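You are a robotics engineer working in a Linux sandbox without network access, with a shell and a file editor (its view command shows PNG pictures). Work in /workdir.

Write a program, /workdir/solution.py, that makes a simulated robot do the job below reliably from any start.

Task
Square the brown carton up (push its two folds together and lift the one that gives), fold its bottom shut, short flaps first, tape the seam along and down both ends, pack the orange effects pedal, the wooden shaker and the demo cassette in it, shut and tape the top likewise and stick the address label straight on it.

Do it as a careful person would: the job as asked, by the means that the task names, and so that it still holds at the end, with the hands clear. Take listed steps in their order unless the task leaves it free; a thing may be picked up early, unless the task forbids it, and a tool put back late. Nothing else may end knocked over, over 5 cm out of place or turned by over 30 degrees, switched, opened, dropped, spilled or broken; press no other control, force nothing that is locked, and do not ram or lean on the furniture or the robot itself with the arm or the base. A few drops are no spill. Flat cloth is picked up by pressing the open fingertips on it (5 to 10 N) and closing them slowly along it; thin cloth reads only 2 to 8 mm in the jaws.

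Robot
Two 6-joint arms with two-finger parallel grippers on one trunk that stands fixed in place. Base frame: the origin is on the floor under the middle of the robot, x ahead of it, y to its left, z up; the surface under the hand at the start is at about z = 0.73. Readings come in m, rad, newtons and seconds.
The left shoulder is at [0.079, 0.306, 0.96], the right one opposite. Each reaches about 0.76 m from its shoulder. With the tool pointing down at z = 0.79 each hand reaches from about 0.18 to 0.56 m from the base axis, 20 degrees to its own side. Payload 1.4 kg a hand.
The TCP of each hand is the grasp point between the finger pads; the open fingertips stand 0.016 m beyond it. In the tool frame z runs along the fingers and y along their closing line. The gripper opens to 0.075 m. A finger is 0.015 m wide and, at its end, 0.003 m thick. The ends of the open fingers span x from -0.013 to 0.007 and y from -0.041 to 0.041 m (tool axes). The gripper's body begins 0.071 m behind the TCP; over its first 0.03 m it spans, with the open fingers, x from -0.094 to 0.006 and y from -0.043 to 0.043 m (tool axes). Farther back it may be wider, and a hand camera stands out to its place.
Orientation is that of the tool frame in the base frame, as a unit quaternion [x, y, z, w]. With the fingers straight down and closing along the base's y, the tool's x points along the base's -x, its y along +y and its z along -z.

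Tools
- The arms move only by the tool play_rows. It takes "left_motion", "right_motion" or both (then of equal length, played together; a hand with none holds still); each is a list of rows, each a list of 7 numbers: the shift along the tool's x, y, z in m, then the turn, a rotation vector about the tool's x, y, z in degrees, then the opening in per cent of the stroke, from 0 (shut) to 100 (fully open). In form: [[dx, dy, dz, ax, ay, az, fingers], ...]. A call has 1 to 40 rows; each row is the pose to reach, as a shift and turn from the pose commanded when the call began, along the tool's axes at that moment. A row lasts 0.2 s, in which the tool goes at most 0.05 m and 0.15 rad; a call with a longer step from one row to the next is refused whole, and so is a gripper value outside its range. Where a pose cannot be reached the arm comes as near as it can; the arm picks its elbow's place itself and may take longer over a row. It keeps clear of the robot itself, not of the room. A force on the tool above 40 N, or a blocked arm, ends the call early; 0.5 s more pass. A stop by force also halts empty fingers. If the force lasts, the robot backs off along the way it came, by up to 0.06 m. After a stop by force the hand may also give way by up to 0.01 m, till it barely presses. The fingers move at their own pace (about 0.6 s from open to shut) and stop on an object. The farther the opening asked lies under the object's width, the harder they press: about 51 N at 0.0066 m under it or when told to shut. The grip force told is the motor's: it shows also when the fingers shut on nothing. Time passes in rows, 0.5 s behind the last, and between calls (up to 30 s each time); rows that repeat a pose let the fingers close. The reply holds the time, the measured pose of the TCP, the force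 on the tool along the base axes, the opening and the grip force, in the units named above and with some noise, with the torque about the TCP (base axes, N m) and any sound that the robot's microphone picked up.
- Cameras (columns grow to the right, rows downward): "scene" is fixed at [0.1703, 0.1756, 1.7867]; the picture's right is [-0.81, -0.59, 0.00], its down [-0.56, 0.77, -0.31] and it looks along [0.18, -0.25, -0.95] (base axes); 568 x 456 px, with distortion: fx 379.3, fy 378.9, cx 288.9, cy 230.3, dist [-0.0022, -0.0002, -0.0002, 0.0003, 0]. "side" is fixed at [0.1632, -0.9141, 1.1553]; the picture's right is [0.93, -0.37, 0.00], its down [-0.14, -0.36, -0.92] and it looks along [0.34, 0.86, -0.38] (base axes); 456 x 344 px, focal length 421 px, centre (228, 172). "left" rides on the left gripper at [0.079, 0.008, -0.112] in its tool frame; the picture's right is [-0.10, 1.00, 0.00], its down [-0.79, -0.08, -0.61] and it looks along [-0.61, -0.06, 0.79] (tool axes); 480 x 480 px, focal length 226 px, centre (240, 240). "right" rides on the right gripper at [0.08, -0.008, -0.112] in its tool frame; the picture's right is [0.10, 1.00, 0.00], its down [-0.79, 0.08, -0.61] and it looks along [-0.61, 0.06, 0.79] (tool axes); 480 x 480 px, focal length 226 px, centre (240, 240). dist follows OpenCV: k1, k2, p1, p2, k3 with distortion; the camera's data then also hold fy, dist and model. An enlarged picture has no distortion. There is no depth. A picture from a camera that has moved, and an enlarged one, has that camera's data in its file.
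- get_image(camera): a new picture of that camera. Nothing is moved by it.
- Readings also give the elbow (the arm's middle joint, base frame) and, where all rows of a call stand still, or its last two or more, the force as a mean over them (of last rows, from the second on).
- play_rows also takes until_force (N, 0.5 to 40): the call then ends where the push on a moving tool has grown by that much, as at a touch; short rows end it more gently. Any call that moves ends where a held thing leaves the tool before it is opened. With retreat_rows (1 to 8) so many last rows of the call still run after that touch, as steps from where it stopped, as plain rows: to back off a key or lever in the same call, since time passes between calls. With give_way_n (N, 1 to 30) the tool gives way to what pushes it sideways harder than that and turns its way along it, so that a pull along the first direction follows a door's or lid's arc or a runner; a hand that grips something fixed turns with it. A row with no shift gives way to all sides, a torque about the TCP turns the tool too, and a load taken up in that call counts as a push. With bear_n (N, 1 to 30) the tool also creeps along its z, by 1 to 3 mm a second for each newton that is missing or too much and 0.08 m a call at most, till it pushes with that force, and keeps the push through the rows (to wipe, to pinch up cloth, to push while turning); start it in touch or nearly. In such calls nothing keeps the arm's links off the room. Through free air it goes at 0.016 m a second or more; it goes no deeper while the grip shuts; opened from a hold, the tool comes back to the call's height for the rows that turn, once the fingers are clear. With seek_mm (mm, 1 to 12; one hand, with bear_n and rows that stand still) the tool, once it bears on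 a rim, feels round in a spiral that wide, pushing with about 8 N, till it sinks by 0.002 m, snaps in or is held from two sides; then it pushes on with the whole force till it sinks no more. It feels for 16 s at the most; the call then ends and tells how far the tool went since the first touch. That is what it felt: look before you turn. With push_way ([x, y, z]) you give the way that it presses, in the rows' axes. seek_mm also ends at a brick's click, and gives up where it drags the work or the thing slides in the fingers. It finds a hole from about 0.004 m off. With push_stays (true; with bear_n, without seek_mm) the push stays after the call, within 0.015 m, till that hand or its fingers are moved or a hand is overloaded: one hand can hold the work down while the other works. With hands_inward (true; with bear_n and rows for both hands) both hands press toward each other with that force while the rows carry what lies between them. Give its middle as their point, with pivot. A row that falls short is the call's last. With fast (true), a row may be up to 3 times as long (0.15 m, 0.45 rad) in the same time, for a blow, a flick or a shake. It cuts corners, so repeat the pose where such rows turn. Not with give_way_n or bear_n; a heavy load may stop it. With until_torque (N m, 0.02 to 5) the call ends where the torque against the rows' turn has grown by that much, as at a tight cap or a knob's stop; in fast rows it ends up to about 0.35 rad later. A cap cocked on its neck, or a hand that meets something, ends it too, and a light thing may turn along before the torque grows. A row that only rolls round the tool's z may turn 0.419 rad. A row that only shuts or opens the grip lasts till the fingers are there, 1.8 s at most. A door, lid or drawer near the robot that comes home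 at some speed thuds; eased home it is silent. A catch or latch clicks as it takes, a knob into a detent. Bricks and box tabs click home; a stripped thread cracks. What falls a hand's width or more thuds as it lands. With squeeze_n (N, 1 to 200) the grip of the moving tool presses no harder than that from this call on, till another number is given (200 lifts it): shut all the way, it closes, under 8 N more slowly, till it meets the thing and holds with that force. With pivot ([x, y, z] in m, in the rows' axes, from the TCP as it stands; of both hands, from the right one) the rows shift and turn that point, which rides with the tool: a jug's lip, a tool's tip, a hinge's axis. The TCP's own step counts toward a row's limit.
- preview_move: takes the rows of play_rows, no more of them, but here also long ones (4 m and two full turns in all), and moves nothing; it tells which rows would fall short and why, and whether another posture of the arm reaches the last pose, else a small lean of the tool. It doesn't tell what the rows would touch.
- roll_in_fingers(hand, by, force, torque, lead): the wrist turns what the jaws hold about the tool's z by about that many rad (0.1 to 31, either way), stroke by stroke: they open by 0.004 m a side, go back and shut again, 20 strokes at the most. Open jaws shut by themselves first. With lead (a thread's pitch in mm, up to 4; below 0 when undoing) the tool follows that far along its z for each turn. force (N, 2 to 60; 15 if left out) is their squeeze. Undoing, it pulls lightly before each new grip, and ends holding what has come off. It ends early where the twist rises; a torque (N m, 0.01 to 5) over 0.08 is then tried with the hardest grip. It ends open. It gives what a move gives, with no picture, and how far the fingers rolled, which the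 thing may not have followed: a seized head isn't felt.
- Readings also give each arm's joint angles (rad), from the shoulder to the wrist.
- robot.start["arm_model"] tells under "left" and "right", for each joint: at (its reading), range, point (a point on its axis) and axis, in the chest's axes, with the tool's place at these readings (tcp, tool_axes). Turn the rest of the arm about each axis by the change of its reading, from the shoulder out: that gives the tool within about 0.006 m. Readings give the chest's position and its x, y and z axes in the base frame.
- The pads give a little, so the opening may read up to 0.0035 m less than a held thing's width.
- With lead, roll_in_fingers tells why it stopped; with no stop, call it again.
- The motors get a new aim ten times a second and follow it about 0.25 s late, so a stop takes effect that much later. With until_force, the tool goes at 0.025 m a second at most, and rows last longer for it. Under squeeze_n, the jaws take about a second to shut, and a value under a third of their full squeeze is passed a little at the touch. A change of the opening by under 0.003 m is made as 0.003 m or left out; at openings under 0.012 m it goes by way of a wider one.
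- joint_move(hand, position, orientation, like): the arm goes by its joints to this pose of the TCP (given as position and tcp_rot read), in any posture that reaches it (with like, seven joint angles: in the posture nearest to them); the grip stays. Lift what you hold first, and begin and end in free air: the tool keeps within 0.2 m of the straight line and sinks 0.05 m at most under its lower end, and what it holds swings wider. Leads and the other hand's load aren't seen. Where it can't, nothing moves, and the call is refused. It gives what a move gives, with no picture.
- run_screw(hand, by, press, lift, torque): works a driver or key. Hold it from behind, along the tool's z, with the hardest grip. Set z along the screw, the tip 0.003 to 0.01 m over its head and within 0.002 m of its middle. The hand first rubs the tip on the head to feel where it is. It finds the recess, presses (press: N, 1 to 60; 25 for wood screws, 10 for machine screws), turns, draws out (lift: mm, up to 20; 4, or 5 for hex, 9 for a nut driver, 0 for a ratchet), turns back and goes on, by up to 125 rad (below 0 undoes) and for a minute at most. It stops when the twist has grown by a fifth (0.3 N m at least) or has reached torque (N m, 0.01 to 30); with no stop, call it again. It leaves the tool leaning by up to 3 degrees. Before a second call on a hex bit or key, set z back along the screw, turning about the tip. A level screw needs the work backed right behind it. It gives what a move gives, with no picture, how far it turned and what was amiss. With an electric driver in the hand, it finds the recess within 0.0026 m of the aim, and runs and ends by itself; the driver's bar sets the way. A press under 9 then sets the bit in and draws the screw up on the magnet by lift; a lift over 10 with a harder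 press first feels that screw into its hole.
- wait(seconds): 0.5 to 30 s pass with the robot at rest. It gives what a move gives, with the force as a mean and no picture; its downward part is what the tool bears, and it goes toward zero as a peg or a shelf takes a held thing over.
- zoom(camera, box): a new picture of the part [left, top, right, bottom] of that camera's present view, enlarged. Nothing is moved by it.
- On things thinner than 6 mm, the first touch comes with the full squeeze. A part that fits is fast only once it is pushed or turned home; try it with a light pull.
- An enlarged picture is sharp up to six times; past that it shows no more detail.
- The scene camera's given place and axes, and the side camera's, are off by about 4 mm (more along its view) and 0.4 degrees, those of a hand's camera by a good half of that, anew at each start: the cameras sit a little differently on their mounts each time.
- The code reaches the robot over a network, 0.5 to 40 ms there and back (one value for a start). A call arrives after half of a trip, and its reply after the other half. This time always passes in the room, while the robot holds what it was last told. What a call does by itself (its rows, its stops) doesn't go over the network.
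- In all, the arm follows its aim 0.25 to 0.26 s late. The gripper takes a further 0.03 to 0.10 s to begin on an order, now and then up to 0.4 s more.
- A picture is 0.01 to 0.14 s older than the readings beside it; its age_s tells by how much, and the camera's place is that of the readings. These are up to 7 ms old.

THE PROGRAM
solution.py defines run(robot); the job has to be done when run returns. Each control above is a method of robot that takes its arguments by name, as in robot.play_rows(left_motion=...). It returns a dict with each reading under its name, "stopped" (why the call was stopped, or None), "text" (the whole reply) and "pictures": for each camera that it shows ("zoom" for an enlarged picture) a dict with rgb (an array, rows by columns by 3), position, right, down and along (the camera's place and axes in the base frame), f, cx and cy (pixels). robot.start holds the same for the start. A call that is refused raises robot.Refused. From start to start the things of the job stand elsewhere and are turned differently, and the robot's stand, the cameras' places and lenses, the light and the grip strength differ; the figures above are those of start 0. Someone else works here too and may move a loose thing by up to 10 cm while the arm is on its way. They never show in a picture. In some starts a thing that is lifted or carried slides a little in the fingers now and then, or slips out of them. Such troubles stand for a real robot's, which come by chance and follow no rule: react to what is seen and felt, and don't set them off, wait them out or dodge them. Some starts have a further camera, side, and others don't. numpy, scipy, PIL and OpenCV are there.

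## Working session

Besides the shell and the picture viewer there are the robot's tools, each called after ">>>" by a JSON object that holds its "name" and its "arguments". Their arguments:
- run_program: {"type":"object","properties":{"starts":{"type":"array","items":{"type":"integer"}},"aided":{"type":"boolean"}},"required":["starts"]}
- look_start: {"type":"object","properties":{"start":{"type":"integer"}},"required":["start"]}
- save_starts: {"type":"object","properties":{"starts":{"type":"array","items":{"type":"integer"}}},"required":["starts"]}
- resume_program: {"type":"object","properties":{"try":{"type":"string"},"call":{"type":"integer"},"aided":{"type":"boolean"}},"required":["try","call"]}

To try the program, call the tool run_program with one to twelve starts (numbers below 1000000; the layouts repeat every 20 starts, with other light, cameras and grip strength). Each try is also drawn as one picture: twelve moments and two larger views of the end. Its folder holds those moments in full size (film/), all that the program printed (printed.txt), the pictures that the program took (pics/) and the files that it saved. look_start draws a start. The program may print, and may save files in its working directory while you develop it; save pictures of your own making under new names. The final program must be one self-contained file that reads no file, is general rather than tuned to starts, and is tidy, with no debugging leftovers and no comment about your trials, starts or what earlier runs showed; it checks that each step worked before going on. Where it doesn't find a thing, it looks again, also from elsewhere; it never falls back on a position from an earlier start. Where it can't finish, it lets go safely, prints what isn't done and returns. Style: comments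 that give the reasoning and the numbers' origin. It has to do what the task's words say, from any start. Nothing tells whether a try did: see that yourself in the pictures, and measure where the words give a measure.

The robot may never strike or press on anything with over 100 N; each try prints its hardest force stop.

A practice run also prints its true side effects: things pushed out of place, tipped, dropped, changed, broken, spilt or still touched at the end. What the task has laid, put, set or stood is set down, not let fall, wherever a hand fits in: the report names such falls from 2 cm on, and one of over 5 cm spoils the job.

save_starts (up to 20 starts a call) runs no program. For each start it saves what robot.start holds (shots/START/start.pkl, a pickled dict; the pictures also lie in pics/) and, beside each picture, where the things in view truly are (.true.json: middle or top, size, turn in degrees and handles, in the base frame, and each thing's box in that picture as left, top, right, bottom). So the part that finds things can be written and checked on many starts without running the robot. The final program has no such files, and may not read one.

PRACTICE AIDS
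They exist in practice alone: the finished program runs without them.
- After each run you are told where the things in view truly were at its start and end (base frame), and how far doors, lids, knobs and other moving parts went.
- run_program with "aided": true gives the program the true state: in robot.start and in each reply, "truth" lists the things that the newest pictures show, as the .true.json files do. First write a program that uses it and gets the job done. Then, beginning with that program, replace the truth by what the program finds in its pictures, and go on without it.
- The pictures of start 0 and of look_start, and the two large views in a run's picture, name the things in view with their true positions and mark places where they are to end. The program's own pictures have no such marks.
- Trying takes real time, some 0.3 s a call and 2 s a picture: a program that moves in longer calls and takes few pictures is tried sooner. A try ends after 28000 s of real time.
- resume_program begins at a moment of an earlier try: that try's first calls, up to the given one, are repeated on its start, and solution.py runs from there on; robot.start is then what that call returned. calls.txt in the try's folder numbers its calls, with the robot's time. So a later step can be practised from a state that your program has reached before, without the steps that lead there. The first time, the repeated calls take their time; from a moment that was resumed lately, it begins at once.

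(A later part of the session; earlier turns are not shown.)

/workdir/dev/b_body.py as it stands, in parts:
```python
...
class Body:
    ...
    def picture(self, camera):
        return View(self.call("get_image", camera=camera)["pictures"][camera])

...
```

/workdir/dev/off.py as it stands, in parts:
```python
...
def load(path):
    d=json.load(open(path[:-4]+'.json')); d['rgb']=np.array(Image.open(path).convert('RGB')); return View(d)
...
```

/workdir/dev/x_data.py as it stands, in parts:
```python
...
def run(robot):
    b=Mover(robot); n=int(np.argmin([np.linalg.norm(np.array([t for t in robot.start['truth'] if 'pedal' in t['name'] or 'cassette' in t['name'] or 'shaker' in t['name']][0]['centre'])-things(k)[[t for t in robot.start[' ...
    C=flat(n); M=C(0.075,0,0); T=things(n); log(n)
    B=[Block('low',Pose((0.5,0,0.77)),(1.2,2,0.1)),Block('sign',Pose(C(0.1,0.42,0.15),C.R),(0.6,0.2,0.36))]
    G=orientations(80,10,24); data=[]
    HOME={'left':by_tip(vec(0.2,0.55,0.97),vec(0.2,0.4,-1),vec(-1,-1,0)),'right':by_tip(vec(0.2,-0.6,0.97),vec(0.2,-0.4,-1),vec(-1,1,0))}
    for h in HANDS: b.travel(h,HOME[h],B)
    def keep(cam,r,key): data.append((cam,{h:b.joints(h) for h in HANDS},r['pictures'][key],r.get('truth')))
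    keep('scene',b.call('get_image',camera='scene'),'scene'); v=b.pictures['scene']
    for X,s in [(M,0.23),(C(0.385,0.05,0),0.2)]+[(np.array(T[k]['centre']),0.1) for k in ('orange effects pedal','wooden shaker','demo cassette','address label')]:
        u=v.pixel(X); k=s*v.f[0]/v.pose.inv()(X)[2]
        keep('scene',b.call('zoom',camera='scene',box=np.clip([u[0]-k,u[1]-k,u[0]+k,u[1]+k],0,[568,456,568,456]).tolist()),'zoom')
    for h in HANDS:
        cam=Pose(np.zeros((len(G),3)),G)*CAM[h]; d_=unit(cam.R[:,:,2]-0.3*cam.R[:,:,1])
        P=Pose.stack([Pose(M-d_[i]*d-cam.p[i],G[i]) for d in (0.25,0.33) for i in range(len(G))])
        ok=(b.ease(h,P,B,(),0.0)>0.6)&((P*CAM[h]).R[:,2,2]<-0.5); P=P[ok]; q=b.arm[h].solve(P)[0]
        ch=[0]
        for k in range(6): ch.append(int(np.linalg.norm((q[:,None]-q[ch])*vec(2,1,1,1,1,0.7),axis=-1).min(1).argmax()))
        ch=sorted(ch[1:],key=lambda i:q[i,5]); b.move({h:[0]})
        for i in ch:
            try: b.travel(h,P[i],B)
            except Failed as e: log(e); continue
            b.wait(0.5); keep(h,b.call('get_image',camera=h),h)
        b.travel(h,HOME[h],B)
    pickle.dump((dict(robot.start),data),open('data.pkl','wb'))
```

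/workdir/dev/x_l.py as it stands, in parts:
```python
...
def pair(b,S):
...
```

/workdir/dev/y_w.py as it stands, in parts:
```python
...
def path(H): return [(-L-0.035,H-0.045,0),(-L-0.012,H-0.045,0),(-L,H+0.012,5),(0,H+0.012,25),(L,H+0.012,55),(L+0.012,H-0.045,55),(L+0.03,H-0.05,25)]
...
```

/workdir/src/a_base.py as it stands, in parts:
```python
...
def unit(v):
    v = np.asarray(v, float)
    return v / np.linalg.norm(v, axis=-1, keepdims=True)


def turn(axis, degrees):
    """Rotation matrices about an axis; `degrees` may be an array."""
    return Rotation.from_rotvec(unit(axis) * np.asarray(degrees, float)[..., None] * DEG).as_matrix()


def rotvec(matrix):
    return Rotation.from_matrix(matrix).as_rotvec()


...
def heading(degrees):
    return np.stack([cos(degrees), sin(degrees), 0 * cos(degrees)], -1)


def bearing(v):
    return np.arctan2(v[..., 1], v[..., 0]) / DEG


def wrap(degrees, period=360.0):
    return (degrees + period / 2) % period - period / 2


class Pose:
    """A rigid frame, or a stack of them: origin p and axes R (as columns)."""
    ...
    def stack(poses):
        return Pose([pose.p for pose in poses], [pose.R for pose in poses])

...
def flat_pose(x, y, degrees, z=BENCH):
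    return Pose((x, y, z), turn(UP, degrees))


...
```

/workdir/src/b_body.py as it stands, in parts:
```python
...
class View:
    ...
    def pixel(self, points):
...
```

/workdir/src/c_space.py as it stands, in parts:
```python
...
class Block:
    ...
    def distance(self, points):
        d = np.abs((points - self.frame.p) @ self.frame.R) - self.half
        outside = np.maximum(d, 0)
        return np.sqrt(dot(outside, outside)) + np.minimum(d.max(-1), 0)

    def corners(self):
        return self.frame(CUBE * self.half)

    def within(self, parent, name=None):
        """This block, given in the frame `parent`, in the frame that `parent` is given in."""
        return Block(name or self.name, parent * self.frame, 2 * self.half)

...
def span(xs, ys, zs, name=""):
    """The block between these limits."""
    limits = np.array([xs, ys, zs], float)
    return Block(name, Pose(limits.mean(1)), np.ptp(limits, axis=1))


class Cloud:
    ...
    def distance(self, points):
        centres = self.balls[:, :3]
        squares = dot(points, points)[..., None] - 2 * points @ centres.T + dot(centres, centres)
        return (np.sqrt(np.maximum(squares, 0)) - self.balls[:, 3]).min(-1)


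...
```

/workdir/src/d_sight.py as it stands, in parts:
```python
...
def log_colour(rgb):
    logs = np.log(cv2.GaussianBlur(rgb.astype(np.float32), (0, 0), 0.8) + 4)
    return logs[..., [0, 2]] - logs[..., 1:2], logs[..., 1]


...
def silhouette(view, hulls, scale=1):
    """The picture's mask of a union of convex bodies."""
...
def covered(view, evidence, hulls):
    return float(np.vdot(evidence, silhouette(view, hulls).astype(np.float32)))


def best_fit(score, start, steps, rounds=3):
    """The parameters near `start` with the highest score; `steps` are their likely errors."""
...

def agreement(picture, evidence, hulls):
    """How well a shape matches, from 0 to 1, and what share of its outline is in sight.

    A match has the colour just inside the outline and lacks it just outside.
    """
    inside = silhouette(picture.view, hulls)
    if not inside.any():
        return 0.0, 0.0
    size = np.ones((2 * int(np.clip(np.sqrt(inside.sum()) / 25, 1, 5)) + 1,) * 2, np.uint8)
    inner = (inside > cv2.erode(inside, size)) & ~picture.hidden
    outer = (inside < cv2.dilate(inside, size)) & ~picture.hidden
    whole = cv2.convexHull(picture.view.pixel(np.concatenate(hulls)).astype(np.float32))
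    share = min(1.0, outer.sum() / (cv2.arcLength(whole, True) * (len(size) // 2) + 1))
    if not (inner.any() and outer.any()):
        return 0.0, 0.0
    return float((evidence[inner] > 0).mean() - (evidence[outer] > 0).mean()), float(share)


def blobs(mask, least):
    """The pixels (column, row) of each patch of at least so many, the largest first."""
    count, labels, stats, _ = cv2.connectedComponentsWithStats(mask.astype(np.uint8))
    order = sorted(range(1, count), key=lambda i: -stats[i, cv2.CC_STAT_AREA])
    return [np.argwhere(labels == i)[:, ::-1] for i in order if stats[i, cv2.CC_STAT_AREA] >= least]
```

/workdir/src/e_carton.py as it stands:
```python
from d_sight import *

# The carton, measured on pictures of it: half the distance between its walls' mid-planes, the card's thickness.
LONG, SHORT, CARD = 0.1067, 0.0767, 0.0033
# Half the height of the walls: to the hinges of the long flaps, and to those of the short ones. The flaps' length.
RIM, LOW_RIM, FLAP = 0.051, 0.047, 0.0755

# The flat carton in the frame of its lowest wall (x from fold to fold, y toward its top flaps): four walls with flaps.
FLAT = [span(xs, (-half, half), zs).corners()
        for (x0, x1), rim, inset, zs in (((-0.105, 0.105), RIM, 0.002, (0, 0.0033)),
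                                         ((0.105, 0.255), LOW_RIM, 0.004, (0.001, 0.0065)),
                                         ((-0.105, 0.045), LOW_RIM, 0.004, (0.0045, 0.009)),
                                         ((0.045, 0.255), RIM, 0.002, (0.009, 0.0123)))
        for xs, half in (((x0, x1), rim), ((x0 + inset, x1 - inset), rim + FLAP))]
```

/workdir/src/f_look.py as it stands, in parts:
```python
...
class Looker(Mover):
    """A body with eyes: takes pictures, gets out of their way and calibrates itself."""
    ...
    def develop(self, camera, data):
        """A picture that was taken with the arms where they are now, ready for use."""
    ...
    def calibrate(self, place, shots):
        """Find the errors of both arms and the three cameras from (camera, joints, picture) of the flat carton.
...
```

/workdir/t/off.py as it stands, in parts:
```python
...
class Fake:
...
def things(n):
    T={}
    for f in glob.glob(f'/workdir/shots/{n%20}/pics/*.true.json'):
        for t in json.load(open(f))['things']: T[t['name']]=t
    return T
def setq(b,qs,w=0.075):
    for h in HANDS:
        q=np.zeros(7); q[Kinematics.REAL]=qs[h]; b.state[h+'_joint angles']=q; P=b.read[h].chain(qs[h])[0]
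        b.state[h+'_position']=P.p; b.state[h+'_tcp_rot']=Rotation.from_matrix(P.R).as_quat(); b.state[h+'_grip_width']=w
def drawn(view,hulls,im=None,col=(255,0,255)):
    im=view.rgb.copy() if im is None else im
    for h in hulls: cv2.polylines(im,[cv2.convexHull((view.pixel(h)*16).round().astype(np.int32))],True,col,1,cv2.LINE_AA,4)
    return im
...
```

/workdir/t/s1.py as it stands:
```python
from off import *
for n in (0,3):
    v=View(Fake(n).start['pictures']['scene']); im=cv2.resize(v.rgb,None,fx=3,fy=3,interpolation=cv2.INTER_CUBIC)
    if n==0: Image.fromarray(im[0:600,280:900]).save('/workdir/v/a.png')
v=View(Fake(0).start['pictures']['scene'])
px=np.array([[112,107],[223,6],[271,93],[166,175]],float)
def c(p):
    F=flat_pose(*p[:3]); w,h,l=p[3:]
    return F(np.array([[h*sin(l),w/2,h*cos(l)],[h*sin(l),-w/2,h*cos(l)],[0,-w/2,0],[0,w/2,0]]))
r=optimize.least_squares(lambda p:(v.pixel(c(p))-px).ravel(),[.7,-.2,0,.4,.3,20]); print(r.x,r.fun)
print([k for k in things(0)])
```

View /workdir/v/a.png

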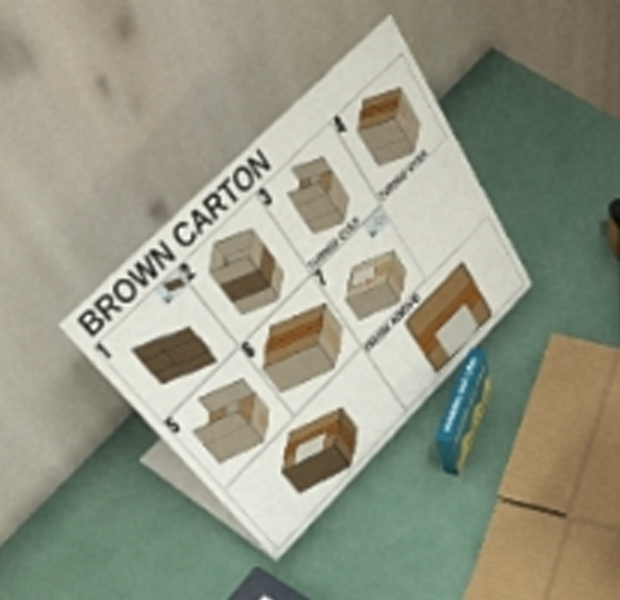

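```bash
cd /workdir/t; sed -i 's/px=np.array(.*/px=np.array([[113,107.3],[223,5],[270.7,94.3],[185,186.3]],float)/' s1.py; python3 s1.py | head -1
cd ..; cat > src/g_things.py <<'E'
from f_look import *


def disc(x, y, radius, z0, z1):
    rim = vec(x, y, 0) + radius * heading(np.arange(0, 360, 15))
    return np.vstack([rim + z0 * UP, rim + z1 * UP])


def upright(length, width, height):
    return span((-length / 2, length / 2), (-width / 2, width / 2), (0, height))


class Thing:
    """A rigid thing, known by its colours and its shape. Its frame has z up and lies on the bench.

    `hulls` are the convex parts that have these colours, `blocks` all that it fills.
    """

    def __init__(self, name, colours, hulls, blocks):
        self.name, self.colours, self.hulls, self.blocks = name, colours, hulls, blocks
        self.frame = None

    def shape(self, frame=None):
        return [(frame or self.frame)(hull) for hull in self.hulls]

    def solid(self, frame=None):
        return [block.within(frame or self.frame, self.name) for block in self.blocks]

    def middle(self):
        return np.vstack(self.shape()).mean(0)

    def evidence(self, picture, ignore):
        """Evidence of the thing's colours, with its print and knobs filled in and the `ignore` hulls left out."""
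        evidence = picture.evidence(*self.colours)
        if ignore:
            evidence = evidence * (silhouette(picture.view, ignore) == 0)
        return np.where(ndimage.binary_fill_holes(evidence > 0), np.abs(evidence), evidence)

    def fit(self, pictures, guess, ignore=(), steps=(0.012, 0.012, 10), rounds=3):
        """The best place near `guess` (x, y, degrees), and how well it matches in the best picture."""
        maps = [self.evidence(picture, ignore) for picture in pictures]

        def score(place):
            shape = self.shape(flat_pose(*place))
            return sum(covered(picture.view, evidence, shape) for picture, evidence in zip(pictures, maps))

        place = best_fit(score, guess, steps, rounds)
        checks = [agreement(picture, evidence, self.shape(flat_pose(*place))) for picture, evidence in zip(pictures, maps)]
        return place, max(match * min(1, share / 0.6) for match, share in checks)

    def candidates(self, picture, allowed, ignore=()):
        """Places where the picture may show the thing, the likeliest first; allowed(point) limits the search."""
        view, evidence, found = picture.view, self.evidence(picture, ignore), []
        middle = np.vstack(self.hulls).mean(0)
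        for pixels in blobs(ndimage.binary_opening(evidence > 0), 12)[:25]:
            point = view.hit(pixels.mean(0), BENCH + middle[2])
            if not allowed(point):
                continue
            places = [np.r_[(point - turn(UP, angle) @ middle)[:2], angle] for angle in range(0, 360, 20)]
            shapes = [self.shape(flat_pose(*place)) for place in places]
            if 0.2 < len(pixels) / (silhouette(view, shapes[0]).sum() + 1) < 4:
                best = places[int(np.argmax([covered(view, evidence, shape) for shape in shapes]))]
                found.append(self.fit([picture], best, ignore, rounds=2))
        return [place for place, match in sorted(found, key=lambda pair: -pair[1]) if match > 0.25]


def the_things():
    """The things of the job, with their sizes as measured on pictures. The long side of each is its x."""
    pedal = Thing("effects pedal", ("orange",), [upright(0.092, 0.039, 0.031).corners()], [upright(0.092, 0.04, 0.039)])
    bar = np.array([(x, 0.0185 * cos(a), 0.018 + 0.0185 * sin(a)) for x in (-0.05, 0.05) for a in range(0, 360, 15)])
    bar[:, 1:] = np.clip((bar[:, 1:] - (0, 0.018)) * 1.13, -0.018, 0.018) + (0, 0.018)  # a square with round corners
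    shaker = Thing("shaker", ("wood", "card"), [bar], [upright(0.1, 0.036, 0.036)])
    box = upright(0.109, 0.017, 0.07)
    cassette = Thing("cassette", ("blue", "yellow"), [box.corners()], [box])
    # The tape gun lies on its side, its handle toward -x and its roller at the far end.
    handle = span((-0.153, -0.023), (-0.029, -0.005), (0.013, 0.045))
    gun = Thing("tape gun", ("red", "tape"), [disc(0.036, 0.009, 0.054, 0.005, 0.053), handle.corners()],
                [handle, span((-0.018, 0.09), (-0.045, 0.063), (0, 0.058)), span((0.09, 0.155), (-0.065, -0.005), (0, 0.058))])
    # The label lies on its feeder, 75 mm high, and stands out 23 mm over the front (toward -x).
    sheet = span((-0.057, 0.057), (-0.038, 0.038), (0.0745, 0.0755))
    label = Thing("label", ("white",), [sheet.corners()], [span((-0.034, 0.086), (-0.06, 0.06), (0, 0.075)), sheet])
    flat = Thing("carton", ("card",), FLAT, [span((-0.105, 0.255), (-0.127, 0.127), (0, 0.013))])
    return {thing.name: thing for thing in (flat, pedal, cassette, gun, label, shaker)}


class Ground:
    """The bench seen from above on a 5 mm grid: its extent, and what else stands on it."""

    STEP = 0.005

    def __init__(self, picture, known):
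        xs, ys = np.meshgrid(np.arange(0, 1, self.STEP), np.arange(-0.9, 0.7, self.STEP), indexing="ij")
        self.points = np.stack([xs, ys, 0 * xs + BENCH], -1)
        pixels = picture.view.pixel(self.points).astype(np.float32)

        def from_above(mask):
            return cv2.remap(mask.astype(np.uint8), pixels[..., 0], pixels[..., 1], cv2.INTER_NEAREST) > 0

        green = ndimage.binary_opening(from_above(picture.evidence("bench") > 0), iterations=2)
        patches = blobs(green, 400)
        self.rim = cv2.convexHull(np.vstack([self.at(patch) for patch in patches]))[:, 0].astype(float)
        mine = cv2.dilate(silhouette(picture.view, known), np.ones((7, 7), np.uint8)) if known else 0
        unknown = ~green & from_above(~picture.hidden & (mine == 0)) & (self.depth(self.points) > 0.01)
        white = ndimage.binary_closing(from_above(picture.evidence("white") > 0) & unknown, iterations=3)
        self.blocks = [self.sign(self.at(patch)) for patch in blobs(ndimage.binary_opening(white, iterations=2), 500)]
        for patch in blobs(ndimage.binary_opening(unknown & ~ndimage.binary_fill_holes(white), iterations=1), 20):
            (x, y), size, angle = cv2.minAreaRect(self.at(patch))
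            if len(patch) < 4000 and not any(block.distance(vec(x, y, BENCH)) < 0.1 for block in self.blocks if block.name == "sign"):
                # The parts of other jobs are low: none of those within reach is over 6 cm.
                self.blocks.append(upright(size[0] + self.STEP, size[1] + self.STEP, 0.06).within(flat_pose(x, y, angle), "part"))

    def at(self, patch):
        return self.points[patch[:, 1], patch[:, 0], :2].astype(np.float32)

    @staticmethod
    def sign(points):
        """An instruction sheet that stands on its longest edge facing the robot: 0.35 m high, leaning back 30 degrees."""
        rim = cv2.approxPolyDP(cv2.convexHull(points), 0.012, True)[:, 0].astype(float)
        sides = np.roll(rim, -1, 0) - rim
        k = int(np.argmax(-sides[:, 1]))
        frame = flat_pose(*(rim[k] + sides[k] / 2), bearing(sides[k]) + 90)
        width = np.linalg.norm(sides[k]) / 2 + 0.01
        return span((0, 0.15), (-width, width), (-0.05, 0.35)).within(frame * Pose(R=turn(vec(0, 1, 0), 28)), "sign")

    def depth(self, points):
        """How far points lie inside the bench's rim."""
        sides = unit(np.roll(self.rim, -1, 0) - self.rim)
        inward = np.stack([-sides[:, 1], sides[:, 0]], -1)
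        return (points[..., :2] @ inward.T - dot(self.rim, inward)).min(-1)
E
cat > t/s2.py <<'E'
from off import *
from g_things import *
sys.path.insert(0,'/workdir/dev')
NAMES={'effects pedal':('orange effects pedal',90),'shaker':('wooden shaker',90),'cassette':('demo cassette',0),'label':('address label',90)}
ims=[]
for n in map(int,sys.argv[1:]):
    start,data=pickle.load(open(f'/workdir/runs/059_start{n}/data.pkl','rb')); b=Looker(Fake(start)); T=the_things(); t0=time.time()
    pics=[]
    for cam,qs,pic,truth in data:
        setq(b,qs,0.0); pics.append((cam,qs.get(cam),b.develop(cam,pic)))
    scene=pics[0][2]
    c=T['carton'].candidates(scene,lambda p:np.hypot(p[0]-.4,p[1]+.2)<0.3); place=c[0]
    if sin(place[2])>0: place=np.r_[flat_pose(*place)(0.15,0,0)[:2],place[2]+180]
    place,m=T['carton'].fit([pics[1][2]],place); print(n,'rough',place,m,time.time()-t0)
    place,share=b.calibrate(place,[pics[1]]+pics[7:]); print('  cal',place,share,time.time()-t0)
    tt={t['name']:t for d in data for t in d[3] or []}
    if 'brown carton' in tt: print('  true',tt['brown carton']['centre'],tt['brown carton']['yaw'])
    for h in HANDS: print('  ',h,np.round(b.arm[h].offsets/DEG,1),np.round((b.arm[h].mount(b.arm[h].base)-b.arm[h].base)*1000),np.round(rotvec(b.arm[h].mount.R)/DEG,1))
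    T['carton'].frame=flat_pose(*place)
    for cam,q,p in pics[:7]: p.view.pose=b.mounts['scene']*p.view.given
    G=Ground(scene,[]); known=T['carton'].shape(); im=drawn(scene.view,known)
    for name,k in (('effects pedal',3),('cassette',5),('tape gun',2),('label',6),('shaker',4)):
        t=T[name]; ok=lambda p:G.depth(p)>0 and np.linalg.norm(p-T['carton'].middle())<0.55 and all(s.distance(p)>0.01 for s in G.blocks if s.name=='sign')
        c=t.candidates(scene,ok,known); place,m=t.fit([pics[k][2]],c[0],known); t.frame=flat_pose(*place); known=known+t.shape()
        e=''
        if name in NAMES: x=tt[NAMES[name][0]]; e=np.round(np.r_[(place[:2]-x['centre'][:2])*1000,wrap(place[2]-x['yaw']-NAMES[name][1],180)],1)
        print('  ',name,len(c),np.round(place,3),round(m,2),e); drawn(scene.view,t.shape(),im)
    G=Ground(scene,[s.corners() for t in T.values() for s in t.solid()]); drawn(scene.view,[s.corners() for s in G.blocks],im,(255,255,0)); drawn(scene.view,[np.c_[G.rim,0*G.rim[:,0]+BENCH]],im,(0,255,255)); ims.append(im)
    pickle.dump((b.arm,b.mounts),open(f'/workdir/t/cal{n}.pkl','wb')); print('  ',time.time()-t0)
sheet(ims,2,568)
E
cd t; python3 s2.py 0 30 32 33
```

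```text
[ 0.7038 -0.2415 -1.6258  0.4184  0.3005 30.3505] [-0.2811  0.2942  0.1254 -0.0966 -0.0455  0.2128  0.2487 -0.4507]
0 rough [  0.434  -0.215 290.21 ] 0.8281489663982492 0.7482764720916748
  cal [  0.435   -0.2177 289.9633] 0.7813267813267813 2.4927852153778076
  true [0.436, -0.219, 0.732] -69.0
   left [-0.6  0.7 -0.1 -3.2 -2.   2.9] [-14.  -1.   2.] [ 0.4 -0.8  0.2]
   right [-0.1  0.9 -0.6  1.1  1.9 -1.3] [ 2.  8. -3.] [ 0.2 -0.7 -0.1]Traceback (most recent call last):
  File "/workdir/t/s2.py", line 24, in <module>
    c=t.candidates(scene,ok,known); place,m=t.fit([pics[k][2]],c[0],known); t.frame=flat_pose(*place); known=known+t.shape()
                                                               ~^^^
IndexError: list index out of range
```

```bash
cd /workdir/t; sed -i 's/0.35 m high, leaning back 30 degrees/0.3 m high, leaning back 30 degrees/; s/(-0.05, 0.35)).within(frame \* Pose(R=turn(vec(0, 1, 0), 28))/(-0.05, 0.31)).within(frame * Pose(R=turn(vec(0, 1, 0), 30))/' ../src/g_things.py; cat > s3.py <<'E'
from off import *
from g_things import *
start,data=pickle.load(open(f'/workdir/runs/059_start0/data.pkl','rb')); b=Looker(Fake(start)); T=the_things()
cam,qs,pic,truth=data[0]; setq(b,qs); p=b.develop(cam,pic); G=Ground(p,[])
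print(G.rim,G.depth(vec(.4,0,0)),[(k.name,k.frame.p,k.half) for k in G.blocks])
print(T['effects pedal'].candidates(p,lambda p:True))
E
python3 s3.py | cut -c1-900
```

```text
[[ 0.95   0.38 ]
 [ 0.7    0.685]
 [ 0.69   0.695]
 [ 0.505  0.695]
 [ 0.475  0.69 ]
 [ 0.465  0.685]
 [ 0.45   0.675]
 [ 0.34   0.595]
 [ 0.265  0.54 ]
 [ 0.26   0.535]
 [ 0.255  0.53 ]
 [ 0.25   0.415]
 [ 0.25  -0.655]
 [ 0.255 -0.675]
 [ 0.265 -0.685]
 [ 0.3   -0.69 ]
 [ 0.49  -0.695]
 [ 0.925 -0.69 ]
 [ 0.94  -0.675]
 [ 0.95   0.35 ]] 0.15000000000000002 [('sign', array([ 0.8398, -0.2463,  0.8051]), array([0.075 , 0.2152, 0.18  ])), ('sign', array([0.8398, 0.4794, 0.8051]), array([0.075 , 0.1251, 0.18  ])), ('part', array([0.525, 0.58 , 0.76 ]), array([0.1025, 0.0625, 0.03  ])), ('part', array([0.545 , 0.2425, 0.76  ]), array([0.0925, 0.06  , 0.03  ])), ('part', array([0.545 , 0.3925, 0.76  ]), array([0.065 , 0.0975, 0.03  ])), ('part', array([ 0.4 , -0.02,  0.76]), array([0.0272, 0.0555, 0.03  ])), ('part', array([0.4493, 0.0935, 0.76  ]), array([0.0569, 0.0253, 0.03  ])), ('part', array([0.37  , 0.3725, 0.76  ]), array([0.04  , 0.0375, 0.03  ])), ('part', array([0.375, 0.59 , 0.76 ]), array([0.0125, 0.0225, 0.03  ]))]
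[]
```

```bash
cd /workdir/t; cat >> s3.py <<'E'
t=T['effects pedal']; e=t.evidence(p,[])
for px in blobs(ndimage.binary_opening(e>0),5): print(len(px),px.mean(0))
tint=log_colour(p.view.rgb)[0]-b.tints['scene']; print(tint[240:256:2,262]); print(b.tints)
ims=[cv2.resize(x[225:290,200:290],None,fx=5,fy=5,interpolation=0) for x in (p.view.rgb,np.dstack([(e*127+128).astype(np.uint8)]*3))]; sheet(ims,2,450)
E
python3 s3.py | tail -14
```

```text
 [ 0.925 -0.69 ]
 [ 0.94  -0.675]
 [ 0.95   0.35 ]] 0.15000000000000002 [('sign', array([ 0.8398, -0.2463,  0.8051]), array([0.075 , 0.2152, 0.18  ])), ('sign', array([0.8398, 0.4794, 0.8051]), array([0.075 , 0.1251, 0.18  ])), ('part', array([0.525, 0.58 , 0.76 ]), array([0.1025, 0.0625, 0.03  ])), ('part', array([0.545 , 0.2425, 0.76  ]), array([0.0925, 0.06  , 0.03  ])), ('part', array([0.545 , 0.3925, 0.76  ]), array([0.065 , 0.0975, 0.03  ])), ('part', array([ 0.4 , -0.02,  0.76]), array([0.0272, 0.0555, 0.03  ])), ('part', array([0.4493, 0.0935, 0.76  ]), array([0.0569, 0.0253, 0.03  ])), ('part', array([0.37  , 0.3725, 0.76  ]), array([0.04  , 0.0375, 0.03  ])), ('part', array([0.375, 0.59 , 0.76 ]), array([0.0125, 0.0225, 0.03  ]))]
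[]
277 [264.3249 246.8087]
[[ 0.7146 -0.5968]
 [ 0.7915 -0.95  ]
 [ 0.787  -1.0406]
 [ 0.8442 -1.2051]
 [ 0.8395 -1.0878]
 [ 0.8039 -1.0701]
 [ 0.805  -1.1196]
 [ 0.7968 -1.054 ]]
{'scene': array([-0.235, -0.155])}
```

View /workdir/v/a.png

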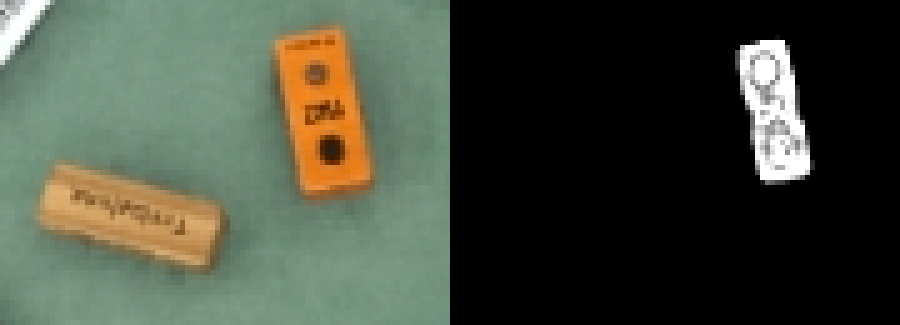

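```bash
cd /workdir/t; python3 - <<'E'
s=open('../src/g_things.py').read()
s=s.replace('''    `hulls` are the convex parts that have these colours, `blocks` all that it fills.
''','''    The first colour is its own mark; the others are further ones, or what its edges blur into.
    `hulls` are the convex parts that have these colours, `blocks` all that it fills.
''')
s=s.replace('''        middle = np.vstack(self.hulls).mean(0)
''','''        middle, mark = np.vstack(self.hulls).mean(0), picture.evidence(self.colours[0]) > 0
''')
s=s.replace("if not allowed(point):","if not allowed(point) or mark[pixels[:, 1], pixels[:, 0]].mean() < 0.08:")
s=s.replace('("orange",), [upright','("orange", "tape", "yellow"), [upright').replace('("red", "tape"), [disc','("red", "tape", "orange"), [disc')
open('../src/g_things.py','w').write(s)
E
python3 s2.py 0 30 32 33
```

```text
0 rough [  0.434  -0.215 290.21 ] 0.8281489663982492 0.77132248878479
  cal [  0.435   -0.2177 289.9633] 0.7813267813267813 2.7068028450012207
  true [0.436, -0.219, 0.732] -69.0
   left [-0.6  0.7 -0.1 -3.2 -2.   2.9] [-14.  -1.   2.] [ 0.4 -0.8  0.2]
   right [-0.1  0.9 -0.6  1.1  1.9 -1.3] [ 2.  8. -3.] [ 0.2 -0.7 -0.1]
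   effects pedal 1 [  0.398  -0.02  137.328] 0.62 [ 2.4 -1.4 -0.7]Traceback (most recent call last):
  File "/workdir/t/s2.py", line 24, in <module>
    c=t.candidates(scene,ok,known); place,m=t.fit([pics[k][2]],c[0],known); t.frame=flat_pose(*place); known=known+t.shape()
                                                               ~^^^
IndexError: list index out of range
```

```bash
cd /workdir/t; cat > s3.py <<'E'
from off import *
from g_things import *
ims=[]
for n in (0,33):
  start,data=pickle.load(open(f'/workdir/runs/059_start{n}/data.pkl','rb')); b=Looker(Fake(start)); T=the_things()
  cam,qs,pic,truth=data[0]; setq(b,qs); p=b.develop(cam,pic); G=Ground(p,[])
  for name,k in (('effects pedal',3),('cassette',5),('tape gun',2),('label',6),('shaker',4)):
    z=b.develop('scene',data[k][2]); t=T[name]; e=t.evidence(z,[]); c=t.candidates(z,lambda p:True)
    im=z.view.rgb.copy(); im[...,2]=e*127+128
    if c: drawn(z.view,t.shape(flat_pose(*t.fit([z],c[0])[0])),im,(255,255,255)); print(name,t.fit([z],c[0]),[np.round(x,3) for x in t.candidates(p,lambda p:True)])
    ims.append(im)
sheet(ims,5,330)
E
python3 s3.py | cut -c1-250
```

```text
effects pedal (array([  0.3952,  -0.017 , 137.6562]), 0.6280400572246065) [array([  0.393,  -0.016, 140.977])]
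cassette (array([  0.6449,  -0.2632, 110.5146]), 0.6115552003801337) [array([ 0.505,  0.573, 90.765])]
tape gun (array([ 0.5092, -0.5196,  7.2092]), 0.4845787327034288) []
label (array([0.5984, 0.0542, 2.1665]), 0.9776832648806496) [array([0.597, 0.054, 2.228])]
shaker (array([ 0.4441,  0.0947, 21.0515]), 0.746253434243948) [array([ 0.443,  0.095, 21.001])]
effects pedal (array([  0.5098,  -0.0479, 106.0692]), 0.29203786191536746) []
cassette (array([  0.507 ,  -0.2375, 112.2246]), 0.7072480869044631) []
tape gun (array([ 0.3849, -0.4974, -0.7799]), 0.48628211171547203) []
label (array([ 0.4465,  0.1315, 11.474 ]), 0.9574538968409569) [array([ 0.446,  0.131, 11.341])]
shaker (array([ 0.2503,  0.1411, 86.2066]), 0.7098139614508144) [array([ 0.25 ,  0.141, 85.302]), array([-0.14 ,  0.252, 81.549]), array([ 0.639, -0.306, 96.826]), array([  0.507,  -0.05 , 106.359])]
```

View /workdir/v/a.png

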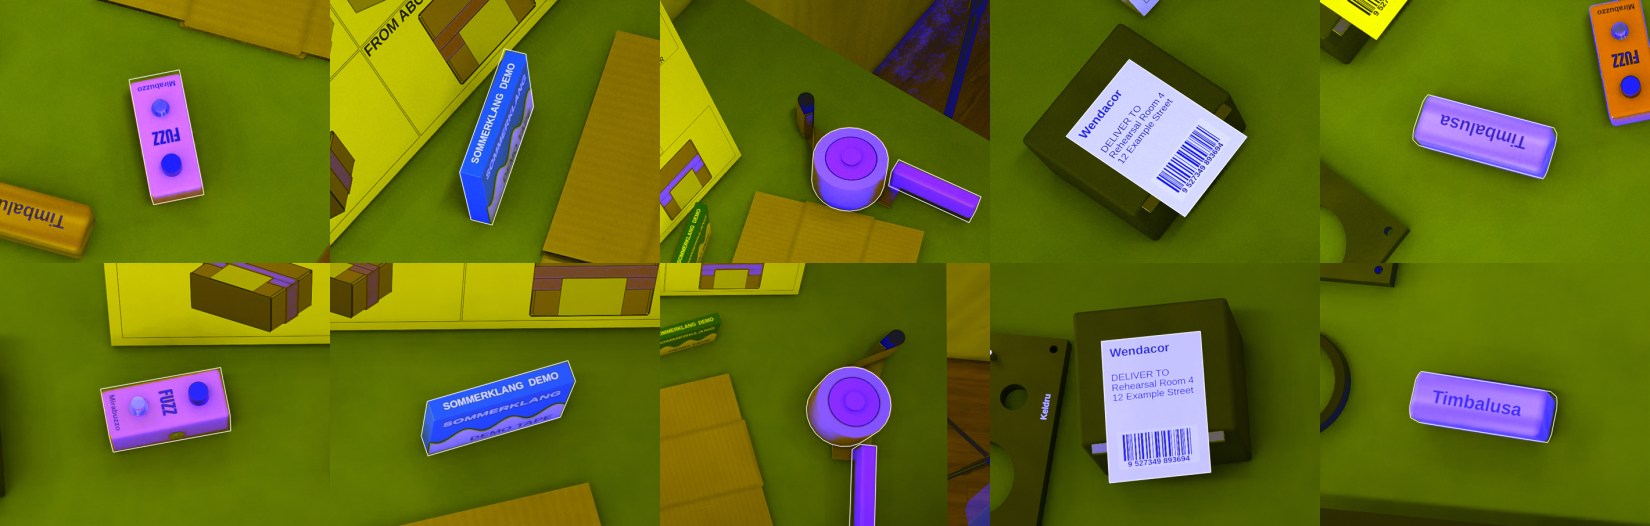

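```bash
cd /workdir/t; python3 - <<'E'
s=open('../src/d_sight.py').read()
a=s.index('def agreement('); b=s.index('def blobs')
s=s[:a]+'''def agreement(picture, evidence, hulls):
    """How well a shape matches, from 0 to 1: it has the colour inside its outline and lacks it just outside.

    A shape with less than 60 % of its outline in sight matches the less for it.
    """
    inside = silhouette(picture.view, hulls)
    width = int(np.clip(np.sqrt(inside.sum()) / 15, 1, 8))
    near, far = (cv2.dilate(inside, np.ones((2 * k + 1,) * 2, np.uint8)) for k in (1, 1 + width))
    inner, outer = (inside > 0) & ~picture.hidden, (far > near) & ~picture.hidden
    if not (inner.any() and outer.any()):
        return 0.0
    whole = cv2.convexHull(picture.view.pixel(np.concatenate(hulls)).astype(np.float32))
    share = outer.sum() / (cv2.arcLength(whole, True) * width + 1)
    return float((evidence[inner] > 0).mean() - (evidence[outer] > 0).mean()) * min(1.0, share / 0.6)


'''+s[b:]
open('../src/d_sight.py','w').write(s)
s=open('../src/g_things.py').read()
s=s.replace('''        checks = [agreement(picture, evidence, self.shape(flat_pose(*place))) for picture, evidence in zip(pictures, maps)]
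        return place, max(match * min(1, share / 0.6) for match, share in checks)
''','''        shape = self.shape(flat_pose(*place))
        return place, max(agreement(picture, evidence, shape) for picture, evidence in zip(pictures, maps))
''')
s=s.replace('''"""Places where the picture may show the thing, the likeliest first; allowed(point) limits the search."""''','''"""(place, match) wherever the picture may show the thing, the best first; allowed(point) limits the search."""''')
s=s.replace('''        return [place for place, match in sorted(found, key=lambda pair: -pair[1]) if match > 0.25]
''','''        return sorted(found, key=lambda pair: -pair[1])

    def hints(self, picture, allowed, ignore=()):
        """Points where a coarse picture has specks of the thing's own colour, the largest first."""
        mark = (picture.evidence(self.colours[0]) > 0) & (self.evidence(picture, ignore) != 0)
        points = [picture.view.hit(pixels.mean(0), BENCH + 0.03) for pixels in blobs(ndimage.binary_dilation(mark, iterations=2), 30)]
        return [point for point in points if allowed(point)]
''')
open('../src/g_things.py','w').write(s)
E
cat > s4.py <<'E'
from off import *
from g_things import *
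NAMES={'effects pedal':'orange effects pedal','shaker':'wooden shaker','cassette':'demo cassette','label':'address label'}
ims=[]
for n in range(20):
    b=Looker(Fake(n)); T=the_things(); p=b.develop('scene',b.robot.start['pictures']['scene']); tt=things(n)
    c=T['carton'].candidates(p,lambda p:np.hypot(p[0]-.4,p[1]+.2)<0.4); known=T['carton'].shape(flat_pose(*c[0][0])) if c else []
    G=Ground(p,known); out=[]
    ok=lambda p:G.depth(p)>0 and -0.7<p[1]<0.33 and all(s.distance(p)>0.0 for s in G.blocks if s.name=='sign')
    for k,v in NAMES.items():
        H=T[k].hints(p,ok,known); X=np.array(tt[v]['centre']) if v in tt else np.zeros(3); u=p.view.pixel(X).astype(int).clip(0,450)
        d=[np.linalg.norm(h-X)<0.08 for h in H]; out.append(f"{k[:3]} {d.index(True) if any(d) else 'hid' if p.hidden[u[1],u[0]] else '--'}/{len(H)}")
    print(n,np.round(c[0][0],2) if c else None,round(c[0][1],2) if c else 0,out,len(T['tape gun'].hints(p,ok,known)))
    im=drawn(p.view,known) if known else p.view.rgb.copy(); im[p.hidden]//=2; drawn(p.view,[s.corners() for s in G.blocks],im,(255,255,0)); drawn(p.view,[np.c_[G.rim,0*G.rim[:,0]+BENCH]],im,(0,255,255)); ims.append(im)
sheet(ims,5,380)
E
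python3 s4.py; python3 s3.py | cut -c1-90
```

```text
0 [  0.49  -0.36 110.52] 0.97 ['eff 0/1', 'sha 0/4', 'cas 0/1', 'lab 0/2'] 1
1 [  0.36  -0.11 274.94] 0.95 ['eff hid/0', 'sha hid/1', 'cas 0/1', 'lab 0/2'] 0
2 [  0.33  -0.11 290.46] 0.93 ['eff 0/1', 'sha 1/3', 'cas 0/1', 'lab 0/2'] 0
3 [ 0.43 -0.27 93.82] 0.75 ['eff 0/1', 'sha 4/7', 'cas 0/1', 'lab 0/3'] 2
4 [  0.39  -0.05 -96.45] 0.96 ['eff 0/1', 'sha 1/9', 'cas 0/1', 'lab 0/3'] 2
5 [  0.47  -0.09 269.75] 0.99 ['eff 0/1', 'sha 0/9', 'cas 0/1', 'lab 0/2'] 2
6 [ 0.32 -0.29 62.59] 0.96 ['eff 0/1', 'sha hid/2', 'cas 0/1', 'lab 1/3'] 0
7 [  0.44  -0.37 104.71] 0.98 ['eff 0/1', 'sha 1/7', 'cas 0/1', 'lab 0/6'] 2
8 [ 0.38 -0.24 91.4 ] 0.98 ['eff 0/1', 'sha hid/3', 'cas 0/1', 'lab 0/3'] 1
9 [ 0.38 -0.33 90.63] 0.96 ['eff 0/1', 'sha 0/4', 'cas 0/1', 'lab 1/5'] 0
10 [  0.43  -0.27 102.26] 0.94 ['eff 0/1', 'sha 3/5', 'cas 0/1', 'lab 0/2'] 2
11 [  0.33  -0.18 254.8 ] 0.82 ['eff 0/1', 'sha hid/15', 'cas 0/1', 'lab 1/2'] 2
12 [  0.47  -0.   236.61] 0.96 ['eff 0/1', 'sha 0/9', 'cas 0/1', 'lab 1/7'] 2
13 [  0.29  -0.11 286.86] 0.92 ['eff 0/1', 'sha 0/5', 'cas 0/1', 'lab hid/3'] 1
14 [ 0.36 -0.34 99.75] 0.99 ['eff 0/1', 'sha 0/5', 'cas 0/1', 'lab 1/3'] 0
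15 [  0.4   -0.05 275.09] 0.96 ['eff 0/1', 'sha 2/7', 'cas 0/1', 'lab 1/3'] 2
16 [  0.37  -0.42 122.57] 0.94 ['eff 0/1', 'sha 0/5', 'cas 0/1', 'lab 0/5'] 0
17 [ 0.37 -0.28 91.15] 0.98 ['eff 0/1', 'sha 0/7', 'cas 0/1', 'lab hid/2'] 2
18 [ 0.47 -0.22 95.03] 0.98 ['eff 0/1', 'sha 0/6', 'cas 0/1', 'lab 1/2'] 1
19 [ 0.38 -0.25 85.51] 0.99 ['eff 0/2', 'sha 1/8', 'cas 0/1', 'lab 0/3'] 2Traceback (most recent call last):
  File "/workdir/t/s3.py", line 10, in <module>
    if c: drawn(z.view,t.shape(flat_pose(*t.fit([z],c[0])[0])),im,(255,255,255)); print(name,t.fit([z],c[0]),[np.round(x,3) for x in t.candidates(p,lambda p:True)])
                                          ~~~~~^^^^^^^^^^
  File "/workdir/src/g_things.py", line 48, in fit
    place = best_fit(score, guess, steps, rounds)
  File "/workdir/src/d_sight.py", line 71, in best_fit
    x, steps = np.array(start, float), np.array(steps, float)
               ~~~~~~~~^^^^^^^^^^^^^^
ValueError: setting an array element with a sequence. The requested array has an inhomogeneous shape after 1 dimensions. The detected shape was (2,) + inhomogeneous part.
```

```bash
cd /workdir/t; python3 s4.py >/dev/null
```

```text
(no output)
```

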